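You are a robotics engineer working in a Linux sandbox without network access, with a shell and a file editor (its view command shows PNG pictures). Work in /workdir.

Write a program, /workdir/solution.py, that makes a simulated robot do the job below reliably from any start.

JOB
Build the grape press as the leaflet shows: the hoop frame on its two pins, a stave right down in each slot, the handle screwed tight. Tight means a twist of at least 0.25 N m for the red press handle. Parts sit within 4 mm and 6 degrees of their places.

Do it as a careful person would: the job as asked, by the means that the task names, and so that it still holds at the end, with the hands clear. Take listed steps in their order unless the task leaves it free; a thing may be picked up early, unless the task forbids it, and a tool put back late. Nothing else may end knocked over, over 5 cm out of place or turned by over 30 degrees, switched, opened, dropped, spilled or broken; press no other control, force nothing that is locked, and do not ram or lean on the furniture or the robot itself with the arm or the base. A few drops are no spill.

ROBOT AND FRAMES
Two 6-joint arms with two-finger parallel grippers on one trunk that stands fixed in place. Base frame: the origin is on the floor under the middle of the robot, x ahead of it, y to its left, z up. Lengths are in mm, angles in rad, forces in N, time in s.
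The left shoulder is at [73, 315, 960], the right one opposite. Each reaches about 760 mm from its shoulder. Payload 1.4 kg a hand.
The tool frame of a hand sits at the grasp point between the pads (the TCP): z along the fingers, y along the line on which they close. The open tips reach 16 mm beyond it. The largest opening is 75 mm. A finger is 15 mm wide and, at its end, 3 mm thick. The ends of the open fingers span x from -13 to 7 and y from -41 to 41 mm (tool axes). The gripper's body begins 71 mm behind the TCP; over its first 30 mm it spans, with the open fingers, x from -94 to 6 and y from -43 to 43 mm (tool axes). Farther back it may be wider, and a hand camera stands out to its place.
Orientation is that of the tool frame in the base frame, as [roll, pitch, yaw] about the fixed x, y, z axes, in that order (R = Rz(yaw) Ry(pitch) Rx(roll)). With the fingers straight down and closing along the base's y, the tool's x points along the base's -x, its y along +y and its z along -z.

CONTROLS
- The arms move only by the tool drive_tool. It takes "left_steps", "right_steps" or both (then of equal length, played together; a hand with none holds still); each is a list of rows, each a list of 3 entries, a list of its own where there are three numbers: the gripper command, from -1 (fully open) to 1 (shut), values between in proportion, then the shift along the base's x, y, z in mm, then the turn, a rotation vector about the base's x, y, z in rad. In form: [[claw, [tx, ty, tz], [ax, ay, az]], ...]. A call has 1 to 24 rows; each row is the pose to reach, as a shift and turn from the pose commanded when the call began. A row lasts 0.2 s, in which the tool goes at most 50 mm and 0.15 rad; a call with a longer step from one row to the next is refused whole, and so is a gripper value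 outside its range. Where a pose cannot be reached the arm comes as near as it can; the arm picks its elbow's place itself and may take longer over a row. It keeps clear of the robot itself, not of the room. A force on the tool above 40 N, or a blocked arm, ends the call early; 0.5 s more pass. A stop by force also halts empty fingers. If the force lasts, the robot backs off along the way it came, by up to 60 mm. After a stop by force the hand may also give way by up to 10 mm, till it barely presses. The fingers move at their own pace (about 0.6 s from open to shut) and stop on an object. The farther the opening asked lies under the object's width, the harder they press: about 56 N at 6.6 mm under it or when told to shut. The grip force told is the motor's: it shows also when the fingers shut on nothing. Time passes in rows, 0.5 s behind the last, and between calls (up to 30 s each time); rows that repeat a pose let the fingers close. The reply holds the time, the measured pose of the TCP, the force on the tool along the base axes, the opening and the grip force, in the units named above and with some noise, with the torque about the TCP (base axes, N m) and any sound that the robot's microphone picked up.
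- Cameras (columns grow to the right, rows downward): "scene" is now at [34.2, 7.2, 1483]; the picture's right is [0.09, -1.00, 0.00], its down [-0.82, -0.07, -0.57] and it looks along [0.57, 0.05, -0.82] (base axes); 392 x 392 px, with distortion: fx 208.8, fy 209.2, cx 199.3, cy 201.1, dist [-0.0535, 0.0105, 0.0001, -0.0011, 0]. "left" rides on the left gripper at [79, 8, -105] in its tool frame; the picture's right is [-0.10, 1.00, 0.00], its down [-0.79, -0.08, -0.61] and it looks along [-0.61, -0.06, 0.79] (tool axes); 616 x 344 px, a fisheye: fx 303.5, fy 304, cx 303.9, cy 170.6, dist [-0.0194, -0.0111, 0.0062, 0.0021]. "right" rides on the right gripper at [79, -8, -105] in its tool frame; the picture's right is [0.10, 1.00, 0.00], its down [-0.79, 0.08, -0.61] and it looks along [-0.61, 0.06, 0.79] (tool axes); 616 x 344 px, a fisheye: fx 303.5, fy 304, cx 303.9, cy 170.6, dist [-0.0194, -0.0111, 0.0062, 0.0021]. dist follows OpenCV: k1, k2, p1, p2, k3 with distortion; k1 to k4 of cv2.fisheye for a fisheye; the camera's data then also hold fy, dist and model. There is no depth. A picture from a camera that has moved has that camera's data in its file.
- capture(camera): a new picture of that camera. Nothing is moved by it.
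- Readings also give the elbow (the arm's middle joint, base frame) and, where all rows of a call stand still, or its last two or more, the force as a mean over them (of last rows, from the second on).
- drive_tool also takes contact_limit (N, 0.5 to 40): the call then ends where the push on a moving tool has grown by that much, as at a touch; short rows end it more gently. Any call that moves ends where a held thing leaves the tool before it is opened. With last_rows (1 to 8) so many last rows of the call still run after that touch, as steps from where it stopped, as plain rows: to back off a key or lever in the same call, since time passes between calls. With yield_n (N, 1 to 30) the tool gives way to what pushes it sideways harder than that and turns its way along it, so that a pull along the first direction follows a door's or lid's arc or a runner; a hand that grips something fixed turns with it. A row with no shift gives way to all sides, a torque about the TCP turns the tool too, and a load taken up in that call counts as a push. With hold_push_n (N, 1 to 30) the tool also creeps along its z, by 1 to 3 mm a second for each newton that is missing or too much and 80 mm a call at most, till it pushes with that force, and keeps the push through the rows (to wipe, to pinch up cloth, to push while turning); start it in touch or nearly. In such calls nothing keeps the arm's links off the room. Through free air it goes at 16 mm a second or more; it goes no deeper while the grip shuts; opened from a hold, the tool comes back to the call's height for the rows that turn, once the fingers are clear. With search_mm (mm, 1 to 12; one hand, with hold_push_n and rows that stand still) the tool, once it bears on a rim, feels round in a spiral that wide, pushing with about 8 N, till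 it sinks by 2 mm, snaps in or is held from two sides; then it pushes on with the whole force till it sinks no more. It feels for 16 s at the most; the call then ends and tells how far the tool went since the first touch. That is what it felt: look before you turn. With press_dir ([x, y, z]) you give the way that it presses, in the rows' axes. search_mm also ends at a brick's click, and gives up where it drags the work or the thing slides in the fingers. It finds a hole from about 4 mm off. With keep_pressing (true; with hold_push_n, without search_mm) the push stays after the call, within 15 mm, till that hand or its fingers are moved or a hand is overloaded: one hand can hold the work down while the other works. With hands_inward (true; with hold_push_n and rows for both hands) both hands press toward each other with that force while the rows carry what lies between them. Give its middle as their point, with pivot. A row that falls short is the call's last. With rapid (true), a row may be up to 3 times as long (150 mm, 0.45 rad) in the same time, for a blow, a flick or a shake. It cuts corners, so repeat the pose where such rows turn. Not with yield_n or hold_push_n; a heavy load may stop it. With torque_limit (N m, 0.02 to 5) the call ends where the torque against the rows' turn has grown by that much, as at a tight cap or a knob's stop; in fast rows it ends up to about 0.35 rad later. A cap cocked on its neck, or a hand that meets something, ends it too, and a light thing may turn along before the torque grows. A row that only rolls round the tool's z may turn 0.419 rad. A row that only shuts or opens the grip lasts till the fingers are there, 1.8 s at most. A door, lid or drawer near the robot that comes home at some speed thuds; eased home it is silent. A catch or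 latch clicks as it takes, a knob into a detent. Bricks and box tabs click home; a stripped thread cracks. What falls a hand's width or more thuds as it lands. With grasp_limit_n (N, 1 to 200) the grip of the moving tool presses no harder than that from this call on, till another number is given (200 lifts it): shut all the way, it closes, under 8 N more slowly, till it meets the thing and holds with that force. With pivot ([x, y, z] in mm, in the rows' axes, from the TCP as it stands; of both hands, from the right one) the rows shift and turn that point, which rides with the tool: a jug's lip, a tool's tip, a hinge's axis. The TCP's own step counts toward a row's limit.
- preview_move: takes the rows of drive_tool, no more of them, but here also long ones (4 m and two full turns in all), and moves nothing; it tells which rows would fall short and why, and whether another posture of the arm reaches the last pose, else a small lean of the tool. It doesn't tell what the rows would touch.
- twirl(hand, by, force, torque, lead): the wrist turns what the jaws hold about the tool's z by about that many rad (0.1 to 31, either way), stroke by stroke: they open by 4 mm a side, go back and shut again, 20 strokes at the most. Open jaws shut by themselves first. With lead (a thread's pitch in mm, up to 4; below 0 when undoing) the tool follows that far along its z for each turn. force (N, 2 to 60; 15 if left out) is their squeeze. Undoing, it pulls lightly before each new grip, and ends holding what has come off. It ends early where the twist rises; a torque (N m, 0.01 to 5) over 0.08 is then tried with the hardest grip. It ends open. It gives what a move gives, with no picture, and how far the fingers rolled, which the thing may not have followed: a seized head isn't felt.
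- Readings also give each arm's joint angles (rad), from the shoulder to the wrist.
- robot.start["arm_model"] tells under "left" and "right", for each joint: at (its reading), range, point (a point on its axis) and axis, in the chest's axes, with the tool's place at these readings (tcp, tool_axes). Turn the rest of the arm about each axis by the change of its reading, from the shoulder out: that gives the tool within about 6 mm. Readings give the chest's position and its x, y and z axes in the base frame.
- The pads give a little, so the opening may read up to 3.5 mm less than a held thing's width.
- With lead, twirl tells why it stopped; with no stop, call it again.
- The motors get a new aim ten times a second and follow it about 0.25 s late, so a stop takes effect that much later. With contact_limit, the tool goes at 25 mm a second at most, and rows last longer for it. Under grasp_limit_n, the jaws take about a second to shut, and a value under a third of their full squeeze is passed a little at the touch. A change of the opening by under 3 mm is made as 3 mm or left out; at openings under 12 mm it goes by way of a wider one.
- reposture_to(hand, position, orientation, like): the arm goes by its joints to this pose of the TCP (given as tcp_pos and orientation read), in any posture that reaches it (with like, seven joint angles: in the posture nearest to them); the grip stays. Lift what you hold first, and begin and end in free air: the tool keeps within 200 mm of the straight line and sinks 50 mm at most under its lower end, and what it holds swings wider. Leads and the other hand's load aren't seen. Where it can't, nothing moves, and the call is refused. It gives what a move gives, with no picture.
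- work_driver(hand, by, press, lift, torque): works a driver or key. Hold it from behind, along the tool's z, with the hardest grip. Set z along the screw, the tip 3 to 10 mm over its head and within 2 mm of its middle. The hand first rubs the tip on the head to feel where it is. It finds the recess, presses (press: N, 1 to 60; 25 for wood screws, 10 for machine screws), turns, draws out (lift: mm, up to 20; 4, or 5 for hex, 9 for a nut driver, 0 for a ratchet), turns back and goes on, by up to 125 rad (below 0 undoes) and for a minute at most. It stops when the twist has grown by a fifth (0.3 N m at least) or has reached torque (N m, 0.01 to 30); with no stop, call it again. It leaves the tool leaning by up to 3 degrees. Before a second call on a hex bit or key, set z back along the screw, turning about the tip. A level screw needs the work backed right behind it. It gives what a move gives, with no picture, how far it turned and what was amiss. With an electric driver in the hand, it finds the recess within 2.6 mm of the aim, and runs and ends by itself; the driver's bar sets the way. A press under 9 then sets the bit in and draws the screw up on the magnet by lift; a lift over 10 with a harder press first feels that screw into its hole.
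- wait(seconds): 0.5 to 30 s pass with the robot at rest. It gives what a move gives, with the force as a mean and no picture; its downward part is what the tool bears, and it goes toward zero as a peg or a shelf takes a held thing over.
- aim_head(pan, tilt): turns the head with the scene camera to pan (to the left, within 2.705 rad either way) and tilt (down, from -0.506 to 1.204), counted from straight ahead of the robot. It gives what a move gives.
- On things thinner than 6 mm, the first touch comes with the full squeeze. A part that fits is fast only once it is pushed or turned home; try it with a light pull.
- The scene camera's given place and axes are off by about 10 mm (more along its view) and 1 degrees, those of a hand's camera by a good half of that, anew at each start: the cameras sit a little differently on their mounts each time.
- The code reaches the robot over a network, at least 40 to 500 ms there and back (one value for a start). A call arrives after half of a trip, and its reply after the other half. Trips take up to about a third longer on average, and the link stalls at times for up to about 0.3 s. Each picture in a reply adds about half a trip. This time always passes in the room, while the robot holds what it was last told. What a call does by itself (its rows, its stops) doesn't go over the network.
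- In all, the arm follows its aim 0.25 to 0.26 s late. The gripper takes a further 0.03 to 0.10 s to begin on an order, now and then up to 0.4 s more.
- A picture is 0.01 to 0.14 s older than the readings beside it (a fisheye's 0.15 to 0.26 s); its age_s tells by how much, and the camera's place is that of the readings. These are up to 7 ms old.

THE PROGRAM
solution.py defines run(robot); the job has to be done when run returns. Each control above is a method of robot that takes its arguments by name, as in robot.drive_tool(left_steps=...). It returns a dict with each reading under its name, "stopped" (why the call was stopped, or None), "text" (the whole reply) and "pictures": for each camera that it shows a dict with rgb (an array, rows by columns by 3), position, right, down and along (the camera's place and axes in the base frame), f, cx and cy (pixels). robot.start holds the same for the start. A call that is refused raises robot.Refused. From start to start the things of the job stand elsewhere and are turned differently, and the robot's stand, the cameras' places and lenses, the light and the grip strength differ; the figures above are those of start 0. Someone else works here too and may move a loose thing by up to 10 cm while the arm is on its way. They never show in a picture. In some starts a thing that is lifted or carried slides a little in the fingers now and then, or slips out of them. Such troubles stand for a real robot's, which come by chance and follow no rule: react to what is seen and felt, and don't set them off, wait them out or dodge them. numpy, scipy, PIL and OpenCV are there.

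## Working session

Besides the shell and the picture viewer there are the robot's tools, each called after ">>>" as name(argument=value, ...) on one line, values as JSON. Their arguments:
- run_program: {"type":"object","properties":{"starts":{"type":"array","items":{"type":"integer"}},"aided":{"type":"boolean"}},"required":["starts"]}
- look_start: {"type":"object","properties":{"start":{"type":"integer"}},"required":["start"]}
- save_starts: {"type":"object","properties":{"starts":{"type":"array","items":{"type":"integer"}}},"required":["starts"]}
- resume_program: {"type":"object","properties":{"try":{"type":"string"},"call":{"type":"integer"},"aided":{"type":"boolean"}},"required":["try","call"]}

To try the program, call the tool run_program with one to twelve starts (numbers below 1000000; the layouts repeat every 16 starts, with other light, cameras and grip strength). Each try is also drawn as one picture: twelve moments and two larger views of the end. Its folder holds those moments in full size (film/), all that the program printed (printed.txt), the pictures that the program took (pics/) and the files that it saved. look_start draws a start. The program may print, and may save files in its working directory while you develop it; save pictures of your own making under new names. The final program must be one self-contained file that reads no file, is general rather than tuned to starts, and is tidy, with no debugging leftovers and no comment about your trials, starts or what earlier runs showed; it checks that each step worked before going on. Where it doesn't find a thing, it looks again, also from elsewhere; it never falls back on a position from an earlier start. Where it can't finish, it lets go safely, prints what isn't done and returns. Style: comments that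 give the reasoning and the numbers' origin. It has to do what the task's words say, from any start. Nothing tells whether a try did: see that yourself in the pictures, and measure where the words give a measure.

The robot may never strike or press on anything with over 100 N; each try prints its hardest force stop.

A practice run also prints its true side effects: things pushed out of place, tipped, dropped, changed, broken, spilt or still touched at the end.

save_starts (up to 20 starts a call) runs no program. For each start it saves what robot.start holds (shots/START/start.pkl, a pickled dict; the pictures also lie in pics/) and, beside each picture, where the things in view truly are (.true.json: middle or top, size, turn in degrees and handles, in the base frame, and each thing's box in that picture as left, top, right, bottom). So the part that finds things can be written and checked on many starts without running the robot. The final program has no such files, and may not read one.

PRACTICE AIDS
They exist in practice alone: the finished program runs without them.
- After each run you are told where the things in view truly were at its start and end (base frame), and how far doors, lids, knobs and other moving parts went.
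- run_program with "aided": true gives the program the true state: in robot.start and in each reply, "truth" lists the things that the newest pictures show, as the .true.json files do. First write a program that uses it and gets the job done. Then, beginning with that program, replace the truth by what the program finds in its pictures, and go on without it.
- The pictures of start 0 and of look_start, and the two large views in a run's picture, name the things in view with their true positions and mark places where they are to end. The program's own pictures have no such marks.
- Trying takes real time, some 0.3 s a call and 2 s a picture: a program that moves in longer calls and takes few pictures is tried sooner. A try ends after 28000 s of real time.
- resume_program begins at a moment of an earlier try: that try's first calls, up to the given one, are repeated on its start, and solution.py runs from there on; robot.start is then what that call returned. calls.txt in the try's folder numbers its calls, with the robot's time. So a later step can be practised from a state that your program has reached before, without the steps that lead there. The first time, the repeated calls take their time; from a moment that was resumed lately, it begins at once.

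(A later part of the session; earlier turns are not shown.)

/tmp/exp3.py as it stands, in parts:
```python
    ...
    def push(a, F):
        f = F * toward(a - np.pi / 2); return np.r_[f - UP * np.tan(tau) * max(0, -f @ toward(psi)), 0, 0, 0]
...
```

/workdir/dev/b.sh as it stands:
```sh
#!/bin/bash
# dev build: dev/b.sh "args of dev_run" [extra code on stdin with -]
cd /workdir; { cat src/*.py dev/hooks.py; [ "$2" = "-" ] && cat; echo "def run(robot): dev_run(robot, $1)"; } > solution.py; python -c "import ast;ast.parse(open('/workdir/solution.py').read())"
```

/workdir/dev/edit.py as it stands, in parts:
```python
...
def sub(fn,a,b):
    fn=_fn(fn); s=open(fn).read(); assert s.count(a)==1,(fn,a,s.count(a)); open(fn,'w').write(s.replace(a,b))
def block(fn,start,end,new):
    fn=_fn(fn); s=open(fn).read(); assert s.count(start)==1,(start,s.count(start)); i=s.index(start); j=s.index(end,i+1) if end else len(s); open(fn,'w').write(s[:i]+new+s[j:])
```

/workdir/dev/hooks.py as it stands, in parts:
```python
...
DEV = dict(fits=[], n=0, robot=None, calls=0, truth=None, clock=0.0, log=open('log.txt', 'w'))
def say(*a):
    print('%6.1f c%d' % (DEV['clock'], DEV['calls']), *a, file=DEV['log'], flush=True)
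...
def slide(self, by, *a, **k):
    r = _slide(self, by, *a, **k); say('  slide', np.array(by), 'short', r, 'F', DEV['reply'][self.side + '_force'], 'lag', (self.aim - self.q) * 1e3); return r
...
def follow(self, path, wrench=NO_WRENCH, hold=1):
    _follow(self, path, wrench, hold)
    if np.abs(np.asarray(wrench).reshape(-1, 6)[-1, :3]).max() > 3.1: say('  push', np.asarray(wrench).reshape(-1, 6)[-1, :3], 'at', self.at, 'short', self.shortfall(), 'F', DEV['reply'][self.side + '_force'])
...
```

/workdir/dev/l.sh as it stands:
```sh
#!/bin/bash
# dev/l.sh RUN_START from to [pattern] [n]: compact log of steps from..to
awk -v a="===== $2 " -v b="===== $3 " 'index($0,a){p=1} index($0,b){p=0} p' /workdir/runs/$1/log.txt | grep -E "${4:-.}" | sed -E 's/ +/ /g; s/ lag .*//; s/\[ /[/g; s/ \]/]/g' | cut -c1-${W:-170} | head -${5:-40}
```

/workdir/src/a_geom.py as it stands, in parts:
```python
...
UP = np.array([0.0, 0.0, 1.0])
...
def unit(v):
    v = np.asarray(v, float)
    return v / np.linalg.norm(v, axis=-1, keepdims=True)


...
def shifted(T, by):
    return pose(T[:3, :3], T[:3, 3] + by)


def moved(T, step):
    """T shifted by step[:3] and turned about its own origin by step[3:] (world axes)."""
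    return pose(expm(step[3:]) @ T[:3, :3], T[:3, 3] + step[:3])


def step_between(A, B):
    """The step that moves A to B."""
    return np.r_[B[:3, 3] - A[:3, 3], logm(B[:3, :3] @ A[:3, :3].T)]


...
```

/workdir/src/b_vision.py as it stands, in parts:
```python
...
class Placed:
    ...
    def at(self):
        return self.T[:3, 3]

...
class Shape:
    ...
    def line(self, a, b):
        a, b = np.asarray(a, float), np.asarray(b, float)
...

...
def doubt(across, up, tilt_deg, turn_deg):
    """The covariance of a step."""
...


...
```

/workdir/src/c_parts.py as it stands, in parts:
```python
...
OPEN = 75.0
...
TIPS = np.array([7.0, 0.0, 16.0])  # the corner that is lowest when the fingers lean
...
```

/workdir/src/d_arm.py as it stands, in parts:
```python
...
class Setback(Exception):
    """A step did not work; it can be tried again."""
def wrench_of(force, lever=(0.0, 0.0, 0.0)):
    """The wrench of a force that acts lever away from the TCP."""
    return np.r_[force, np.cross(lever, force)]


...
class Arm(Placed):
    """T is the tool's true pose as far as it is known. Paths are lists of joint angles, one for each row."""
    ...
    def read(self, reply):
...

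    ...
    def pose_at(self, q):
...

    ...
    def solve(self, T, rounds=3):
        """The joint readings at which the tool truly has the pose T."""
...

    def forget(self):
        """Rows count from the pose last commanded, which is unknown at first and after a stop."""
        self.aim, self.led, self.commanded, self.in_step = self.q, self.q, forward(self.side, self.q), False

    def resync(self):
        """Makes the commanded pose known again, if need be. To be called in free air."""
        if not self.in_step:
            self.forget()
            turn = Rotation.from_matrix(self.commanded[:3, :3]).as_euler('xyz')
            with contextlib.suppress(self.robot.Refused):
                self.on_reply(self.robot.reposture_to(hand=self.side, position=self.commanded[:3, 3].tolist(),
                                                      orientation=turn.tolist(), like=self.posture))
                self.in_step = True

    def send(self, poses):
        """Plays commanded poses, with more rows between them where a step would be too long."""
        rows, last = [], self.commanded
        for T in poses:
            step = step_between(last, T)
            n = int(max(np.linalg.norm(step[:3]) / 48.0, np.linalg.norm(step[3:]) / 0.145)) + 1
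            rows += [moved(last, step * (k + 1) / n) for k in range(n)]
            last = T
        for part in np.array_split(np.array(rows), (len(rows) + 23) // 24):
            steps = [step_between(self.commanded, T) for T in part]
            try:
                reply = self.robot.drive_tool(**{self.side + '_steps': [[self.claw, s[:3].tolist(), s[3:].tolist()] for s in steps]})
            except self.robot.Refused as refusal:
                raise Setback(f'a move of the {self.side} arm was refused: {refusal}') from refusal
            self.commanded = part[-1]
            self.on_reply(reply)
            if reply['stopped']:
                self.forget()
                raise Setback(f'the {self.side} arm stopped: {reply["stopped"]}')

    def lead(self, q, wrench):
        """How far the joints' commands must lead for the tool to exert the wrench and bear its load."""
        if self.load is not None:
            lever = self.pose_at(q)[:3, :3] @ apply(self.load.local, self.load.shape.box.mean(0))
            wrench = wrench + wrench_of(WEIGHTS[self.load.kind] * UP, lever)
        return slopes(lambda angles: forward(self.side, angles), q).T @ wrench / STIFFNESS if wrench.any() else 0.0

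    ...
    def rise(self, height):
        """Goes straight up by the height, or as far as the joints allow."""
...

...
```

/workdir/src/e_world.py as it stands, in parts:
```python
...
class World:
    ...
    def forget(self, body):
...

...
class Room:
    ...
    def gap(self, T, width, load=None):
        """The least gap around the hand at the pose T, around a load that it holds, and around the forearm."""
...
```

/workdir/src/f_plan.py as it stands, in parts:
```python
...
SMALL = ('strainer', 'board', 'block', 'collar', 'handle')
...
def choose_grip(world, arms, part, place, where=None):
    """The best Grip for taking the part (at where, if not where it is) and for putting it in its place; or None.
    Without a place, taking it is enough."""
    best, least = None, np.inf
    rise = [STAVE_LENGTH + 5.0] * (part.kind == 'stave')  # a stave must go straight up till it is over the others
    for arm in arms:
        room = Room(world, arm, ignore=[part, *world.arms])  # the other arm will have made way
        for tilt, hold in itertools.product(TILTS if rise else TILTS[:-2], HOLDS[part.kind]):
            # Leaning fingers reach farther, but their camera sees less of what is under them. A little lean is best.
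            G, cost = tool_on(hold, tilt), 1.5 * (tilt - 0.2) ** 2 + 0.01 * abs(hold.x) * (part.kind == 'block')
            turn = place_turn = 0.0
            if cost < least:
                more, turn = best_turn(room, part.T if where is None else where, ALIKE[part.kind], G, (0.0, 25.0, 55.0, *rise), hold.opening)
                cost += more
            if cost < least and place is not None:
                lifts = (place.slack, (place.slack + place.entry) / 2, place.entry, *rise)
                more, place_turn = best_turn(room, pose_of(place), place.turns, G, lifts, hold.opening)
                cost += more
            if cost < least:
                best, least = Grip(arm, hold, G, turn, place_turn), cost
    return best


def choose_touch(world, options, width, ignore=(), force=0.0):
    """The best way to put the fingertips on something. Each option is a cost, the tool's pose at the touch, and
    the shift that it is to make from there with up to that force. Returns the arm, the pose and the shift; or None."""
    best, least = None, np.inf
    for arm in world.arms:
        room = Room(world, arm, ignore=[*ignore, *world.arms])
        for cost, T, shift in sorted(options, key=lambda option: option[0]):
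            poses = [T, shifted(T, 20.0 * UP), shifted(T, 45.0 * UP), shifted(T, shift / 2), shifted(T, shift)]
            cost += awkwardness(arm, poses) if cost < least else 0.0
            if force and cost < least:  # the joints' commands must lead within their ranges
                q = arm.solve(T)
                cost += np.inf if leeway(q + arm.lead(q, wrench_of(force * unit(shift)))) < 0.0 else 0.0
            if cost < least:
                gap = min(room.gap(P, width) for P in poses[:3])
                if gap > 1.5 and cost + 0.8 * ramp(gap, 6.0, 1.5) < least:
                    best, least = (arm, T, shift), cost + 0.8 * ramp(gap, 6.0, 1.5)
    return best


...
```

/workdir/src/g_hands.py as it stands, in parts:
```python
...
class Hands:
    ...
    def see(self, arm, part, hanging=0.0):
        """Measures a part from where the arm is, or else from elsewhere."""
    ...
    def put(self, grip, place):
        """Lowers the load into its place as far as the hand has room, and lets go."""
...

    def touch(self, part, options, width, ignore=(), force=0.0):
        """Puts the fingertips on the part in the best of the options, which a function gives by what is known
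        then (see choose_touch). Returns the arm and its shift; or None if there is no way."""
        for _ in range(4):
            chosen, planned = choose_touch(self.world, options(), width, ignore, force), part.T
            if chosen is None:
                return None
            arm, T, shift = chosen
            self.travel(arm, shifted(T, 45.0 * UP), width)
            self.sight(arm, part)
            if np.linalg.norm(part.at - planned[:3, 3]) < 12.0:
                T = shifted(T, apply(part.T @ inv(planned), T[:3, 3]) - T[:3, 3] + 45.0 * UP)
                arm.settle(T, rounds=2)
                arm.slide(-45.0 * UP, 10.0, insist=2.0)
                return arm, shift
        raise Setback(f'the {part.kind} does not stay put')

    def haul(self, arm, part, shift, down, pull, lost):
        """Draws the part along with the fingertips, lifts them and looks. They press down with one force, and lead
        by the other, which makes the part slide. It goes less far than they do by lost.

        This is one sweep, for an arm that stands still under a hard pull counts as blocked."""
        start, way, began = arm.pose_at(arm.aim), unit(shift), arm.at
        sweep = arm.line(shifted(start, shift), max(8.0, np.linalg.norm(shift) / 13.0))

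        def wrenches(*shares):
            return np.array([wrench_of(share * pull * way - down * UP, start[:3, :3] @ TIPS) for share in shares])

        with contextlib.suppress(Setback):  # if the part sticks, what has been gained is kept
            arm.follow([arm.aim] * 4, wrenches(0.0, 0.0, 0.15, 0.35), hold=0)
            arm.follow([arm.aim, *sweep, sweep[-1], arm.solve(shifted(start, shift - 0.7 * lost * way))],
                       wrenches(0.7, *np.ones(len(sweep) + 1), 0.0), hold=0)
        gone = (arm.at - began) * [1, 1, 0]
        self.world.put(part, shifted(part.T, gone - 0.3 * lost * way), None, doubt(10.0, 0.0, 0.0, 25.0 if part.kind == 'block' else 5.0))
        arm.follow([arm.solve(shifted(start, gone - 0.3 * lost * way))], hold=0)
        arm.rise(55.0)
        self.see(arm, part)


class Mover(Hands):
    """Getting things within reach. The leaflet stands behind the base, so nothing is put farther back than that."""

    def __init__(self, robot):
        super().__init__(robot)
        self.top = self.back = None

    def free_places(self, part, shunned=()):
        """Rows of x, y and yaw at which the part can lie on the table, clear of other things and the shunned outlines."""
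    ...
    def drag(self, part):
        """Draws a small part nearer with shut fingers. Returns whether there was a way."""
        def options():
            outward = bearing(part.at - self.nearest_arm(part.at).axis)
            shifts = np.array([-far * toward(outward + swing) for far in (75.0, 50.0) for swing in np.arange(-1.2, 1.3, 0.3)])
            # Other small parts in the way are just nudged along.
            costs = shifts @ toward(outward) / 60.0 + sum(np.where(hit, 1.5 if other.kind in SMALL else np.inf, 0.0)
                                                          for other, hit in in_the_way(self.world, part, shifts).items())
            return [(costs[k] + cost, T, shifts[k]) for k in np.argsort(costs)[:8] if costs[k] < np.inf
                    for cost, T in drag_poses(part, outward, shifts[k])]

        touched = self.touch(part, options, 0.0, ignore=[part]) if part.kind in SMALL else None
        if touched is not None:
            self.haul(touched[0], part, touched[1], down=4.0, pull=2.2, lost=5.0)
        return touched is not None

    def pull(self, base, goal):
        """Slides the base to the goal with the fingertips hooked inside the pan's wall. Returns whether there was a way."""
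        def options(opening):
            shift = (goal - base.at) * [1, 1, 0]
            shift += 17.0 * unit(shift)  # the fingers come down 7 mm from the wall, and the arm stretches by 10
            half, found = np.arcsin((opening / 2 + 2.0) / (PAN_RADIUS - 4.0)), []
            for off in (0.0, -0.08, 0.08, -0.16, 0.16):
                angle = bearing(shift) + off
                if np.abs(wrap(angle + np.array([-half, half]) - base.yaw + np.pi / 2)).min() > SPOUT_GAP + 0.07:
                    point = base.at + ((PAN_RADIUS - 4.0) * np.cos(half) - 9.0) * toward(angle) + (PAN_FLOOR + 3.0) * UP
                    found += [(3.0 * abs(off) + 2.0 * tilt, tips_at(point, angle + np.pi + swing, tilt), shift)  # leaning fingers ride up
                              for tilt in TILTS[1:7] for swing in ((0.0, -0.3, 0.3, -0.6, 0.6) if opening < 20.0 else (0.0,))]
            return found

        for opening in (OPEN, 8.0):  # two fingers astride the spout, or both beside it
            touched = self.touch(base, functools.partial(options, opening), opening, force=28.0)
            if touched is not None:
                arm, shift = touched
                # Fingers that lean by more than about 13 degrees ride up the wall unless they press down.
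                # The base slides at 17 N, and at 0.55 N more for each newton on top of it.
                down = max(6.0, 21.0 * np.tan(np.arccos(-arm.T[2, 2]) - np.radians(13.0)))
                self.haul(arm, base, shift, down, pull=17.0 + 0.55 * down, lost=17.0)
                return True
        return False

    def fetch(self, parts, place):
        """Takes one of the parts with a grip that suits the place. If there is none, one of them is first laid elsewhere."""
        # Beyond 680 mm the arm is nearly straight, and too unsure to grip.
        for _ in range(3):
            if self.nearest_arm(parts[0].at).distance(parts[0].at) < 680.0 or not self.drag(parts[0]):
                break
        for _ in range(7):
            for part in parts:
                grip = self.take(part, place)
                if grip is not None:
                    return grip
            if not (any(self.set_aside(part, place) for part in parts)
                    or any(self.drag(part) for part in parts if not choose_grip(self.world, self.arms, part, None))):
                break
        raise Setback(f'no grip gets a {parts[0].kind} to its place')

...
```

```bash
cd /workdir && cat > /tmp/e.py <<'EOF'
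exec(open('/workdir/dev/edit.py').read())
block('d', "    def send(self, poses):", "    def lead(self, q, wrench):", '''    def drive(self, steps, **options):
        """Plays rows of shift and turn with the present grip."""
        rows = [[self.claw, step[:3].tolist(), step[3:].tolist()] for step in steps]
        try:
            reply = self.robot.drive_tool(**{self.side + '_steps': rows}, **options)
        except self.robot.Refused as refusal:
            raise Setback(f'a move of the {self.side} arm was refused: {refusal}') from refusal
        self.on_reply(reply)
        if reply['stopped'] or options:
            self.forget()
        if reply['stopped']:
            raise Setback(f'the {self.side} arm stopped: {reply["stopped"]}')

    def send(self, poses):
        """Plays commanded poses, with more rows between them where a step would be too long."""
        rows, last = [], self.commanded
        for T in poses:
            step = step_between(last, T)
            n = int(max(np.linalg.norm(step[:3]) / 48.0, np.linalg.norm(step[3:]) / 0.145)) + 1
            rows += [moved(last, step * (k + 1) / n) for k in range(n)]
            last = T
        for part in np.array_split(np.array(rows), (len(rows) + 23) // 24):
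            self.drive([step_between(self.commanded, T) for T in part])
            self.commanded = part[-1]

''')
sub('d', '"""Rows count from the pose last commanded, which is unknown at first and after a stop."""', '"""Rows count from the pose last commanded, which is unknown at first, after a stop and after a push by force."""')
sub('d', '"""Makes the commanded pose known again, if need be. To be called in free air."""', '"""Makes the commanded pose known again, if need be: it becomes the present one, which also ends any push."""')
block('g', "    def haul(self, arm, part, shift, down, pull, lost):", "class Mover(Hands):", '''    def lift_off(self, arm, part, gone, turn_doubt):
        """Lifts the fingertips from a part that they have drawn about that far, and looks where it has got to."""
        self.world.put(part, shifted(part.T, gone * [1, 1, 0]), None, doubt(12.0, 0.0, 0.0, turn_doubt))
        arm.rise(55.0)
        self.see(arm, part)


''')
block('g', "        touched = self.touch(part, options, 0.0, ignore=[part]) if part.kind in SMALL else None", "    def pull(self, base, goal):", '''        touched = self.touch(part, options, 0.0, ignore=[part]) if part.kind in SMALL else None
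        if touched is None:
            return False
        arm, shift = touched
        start, began = arm.pose_at(arm.aim), arm.at
        # The tips press down with 4 N, and lead by the 2 N at which such a part then slides.
        press, pull = (wrench_of(force, start[:3, :3] @ TIPS) for force in (-4.0 * UP, 2.2 * unit(shift)))
        with contextlib.suppress(Setback):  # if the part sticks, what has been gained is kept
            arm.follow([arm.aim] * 3, press, hold=0)
            arm.follow([arm.aim, *arm.line(shifted(start, shift), 8.0)], press + pull)
        arm.follow([arm.solve(shifted(start, (arm.at - began) * [1, 1, 0]))], hold=0)
        self.lift_off(arm, part, arm.at - began, 25.0)
        return True

''')
block('g', "        for opening in (OPEN, 8.0):  # two fingers astride", "    def fetch(self, parts, place):", '''        # Two fingers astride the spout, or both beside it.
        touches = (self.touch(base, functools.partial(options, opening), opening) for opening in (OPEN, 8.0))
        touched = next(filter(None, touches), None)
        if touched is None:
            return False
        arm, shift = touched
        way, began = unit(shift), arm.at
        with contextlib.suppress(Setback):  # if the base sticks, what has been gained is kept
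            arm.follow([arm.aim] * 3, wrench_of(8.0 * way - 6.0 * UP, arm.T[:3, :3] @ TIPS), hold=0)
            for _ in range(10):  # the base slides at about 17 N; asked for 26, the tool creeps by 4 mm a row
                rest = (began + shift - arm.at) @ way
                if rest < 6.0 or arm.at[2] > began[2] + 10.0:  # or the fingers are riding up the wall
                    break
                arm.drive(np.zeros((int(np.clip(rest / 4.0, 3, 16)), 6)), hold_push_n=26.0, press_dir=way.tolist())
        gone = arm.at - began
        arm.resync()
        arm.slide(-10.0 * way)
        self.lift_off(arm, base, gone - 14.0 * way, 5.0)
        return True

''')
sub('g', "    def touch(self, part, options, width, ignore=(), force=0.0):", "    def touch(self, part, options, width, ignore=()):")
sub('g', "choose_touch(self.world, options(), width, ignore, force), part.T", "choose_touch(self.world, options(), width, ignore), part.T")
sub('f', "def choose_touch(world, options, width, ignore=(), force=0.0):", "def choose_touch(world, options, width, ignore=()):")
sub('f', "the shift that it is to make from there with up to that force. Returns", "the shift that it is to make from there. Returns")
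block('f', "            if force and cost < least:", "            if cost < least:\n                gap = min(room.gap(P, width)", "")
EOF
python /tmp/e.py && cat dev/edit.py && dev/b.sh "resume='/workdir/runs/031_start49/ck01.pkl', last=1" - <<'EOF'
_drive = Arm.drive
def drive(self, steps, **o):
    _drive(self, steps, **o)
    if o: say('HP', len(steps), self.at, 'tilt %.0f' % np.degrees(np.arccos(-self.T[2, 2])), DEV['reply'][self.side + '_force'])
Arm.drive = drive
_resync = Arm.resync
def resync(self):
    s = self.in_step; _resync(self)
    if not s: say('RESYNC', self.in_step, self.at, DEV['reply'][self.side + '_force'])
Arm.resync = resync
EOF
```

```text
import os; os.chdir('/workdir')
def _fn(fn): return fn if '/' in fn else 'src/'+[f for f in os.listdir('src') if f.startswith(fn)][0]
def sub(fn,a,b):
    fn=_fn(fn); s=open(fn).read(); assert s.count(a)==1,(fn,a,s.count(a)); open(fn,'w').write(s.replace(a,b))
def block(fn,start,end,new):
    fn=_fn(fn); s=open(fn).read(); assert s.count(start)==1,(start,s.count(start)); i=s.index(start); j=s.index(end,i+1) if end else len(s); open(fn,'w').write(s[:i]+new+s[j:])
```

>>> resume_program(try="031_start49", call=16)

```text
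start 49: the program ran to its end; ended at 93 s after 18 calls; force stops 0; side effects: none; picture: runs/034_start49/film.png
truly, at the start (base frame, mm): grape press base middle [658.0, 88.0, 830.0], turned -86.0 degrees; steel strainer middle [754.0, -110.0, 751.0], turned -83.0 degrees; round pressing board middle [732.0, -276.0, 755.0], turned -52.0 degrees; pressing block middle [621.0, -101.0, 749.0], turned -72.0 degrees; pressing block middle [521.0, -101.0, 749.0], turned -100.0 degrees; pressing block middle [456.0, -93.0, 749.0], turned 81.0 degrees; brass thrust collar middle [569.0, -322.0, 751.0], turned -170.0 degrees; slotted hoop frame middle [694.0, 389.0, 782.0], turned -69.0 degrees; oak stave middle [468.0, 490.0, 802.0], turned -86.0 degrees; oak stave middle [471.0, 448.0, 802.0], turned -86.0 degrees; oak stave middle [474.0, 406.0, 802.0], turned -86.0 degrees; oak stave middle [477.0, 364.0, 802.0], turned -86.0 degrees; oak stave middle [480.0, 322.0, 802.0], turned -86.0 degrees; oak stave middle [483.0, 280.0, 802.0], turned -86.0 degrees; oak stave middle [519.0, 493.0, 802.0], turned -86.0 degrees; oak stave middle [523.0, 452.0, 802.0], turned -86.0 degrees
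truly, at the end (base frame, mm): grape press base middle [531.0, 120.0, 830.0], turned -85.0 degrees; steel strainer middle [754.0, -110.0, 751.0], turned -83.0 degrees; round pressing board middle [732.0, -276.0, 755.0], turned -52.0 degrees; pressing block middle [621.0, -101.0, 749.0], turned -72.0 degrees; pressing block middle [521.0, -101.0, 749.0], turned -100.0 degrees; pressing block middle [456.0, -93.0, 749.0], turned 81.0 degrees; brass thrust collar middle [569.0, -322.0, 751.0], turned -170.0 degrees; slotted hoop frame middle [694.0, 389.0, 782.0], turned -69.0 degrees; oak stave middle [477.0, 364.0, 802.0], turned -86.0 degrees; oak stave middle [480.0, 322.0, 802.0], turned -86.0 degrees; oak stave middle [483.0, 280.0, 802.0], turned -86.0 degrees; oak stave middle [526.0, 410.0, 802.0], turned -86.0 degrees; oak stave middle [529.0, 368.0, 802.0], turned -86.0 degrees; oak stave middle [532.0, 326.0, 802.0], turned -86.0 degrees; oak stave middle [535.0, 284.0, 802.0], turned -86.0 degrees; red press handle middle [492.0, -340.0, 753.0], turned 82.0 degrees
```

```bash
cd /workdir && W=170 dev/l.sh 034_start49 1 end 'HP|RESYNC|slide|push|look|REPLY|PRINT' 30; dev/b.sh ""
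```

```text
 67.2 c21 look 4 left base:0.86/356(5.0,0.3) fram:0.53/386(1.3,0.1) bloc:0.99/154(0.8,0.1) bloc:0.84/164(0.6,0.0) stra:0.79/148(0.5,0.2) boar:0.91/262(1.2,0.0) coll:0.76/
 74.3 c25 slide [-0. -0. -45.] short [3.2 -1.4 2.8] F [1.1, -1.2, 1.1]
 75.9 c26 push [-7.7 2.1 -6.] at [575.1 114.3 788.1] short [8.4 2.3 6.5] F [8.0, -2.0, 7.3]
 79.8 c27 HP 16 [541.7 120.3 789.5] tilt 32 [16.5, -4.5, 3.3]
 83.6 c28 HP 16 [490.9 130.8 793.] tilt 34 [16.8, -3.6, 3.1]
 87.4 c29 HP 16 [445.3 138.2 796.7] tilt 37 [16.3, -2.9, 4.6]
 88.8 c30 HP 4 [431.4 140.5 797.8] tilt 37 [18.1, -3.8, 4.0]
 89.8 c31 RESYNC True [441.7 143.1 804.3] [1.4, -0.7, 0.7]
 90.8 c32 slide [9.6 -2.6 -0.] short [-4.1 -1.3 -1.7] F [-0.1, 0.8, 0.6]
 92.7 c34 look 5 left rack:0.69/467(3.3,0.1) base:0.85/407(11.8,1.5) fram:0.41/222(0.6,0.1) bloc:0.87/163(2.2,0.2) bloc:0.89/163(0.6,0.0) handl:0.68/136(0.6,0.2) bloc:0.8
```

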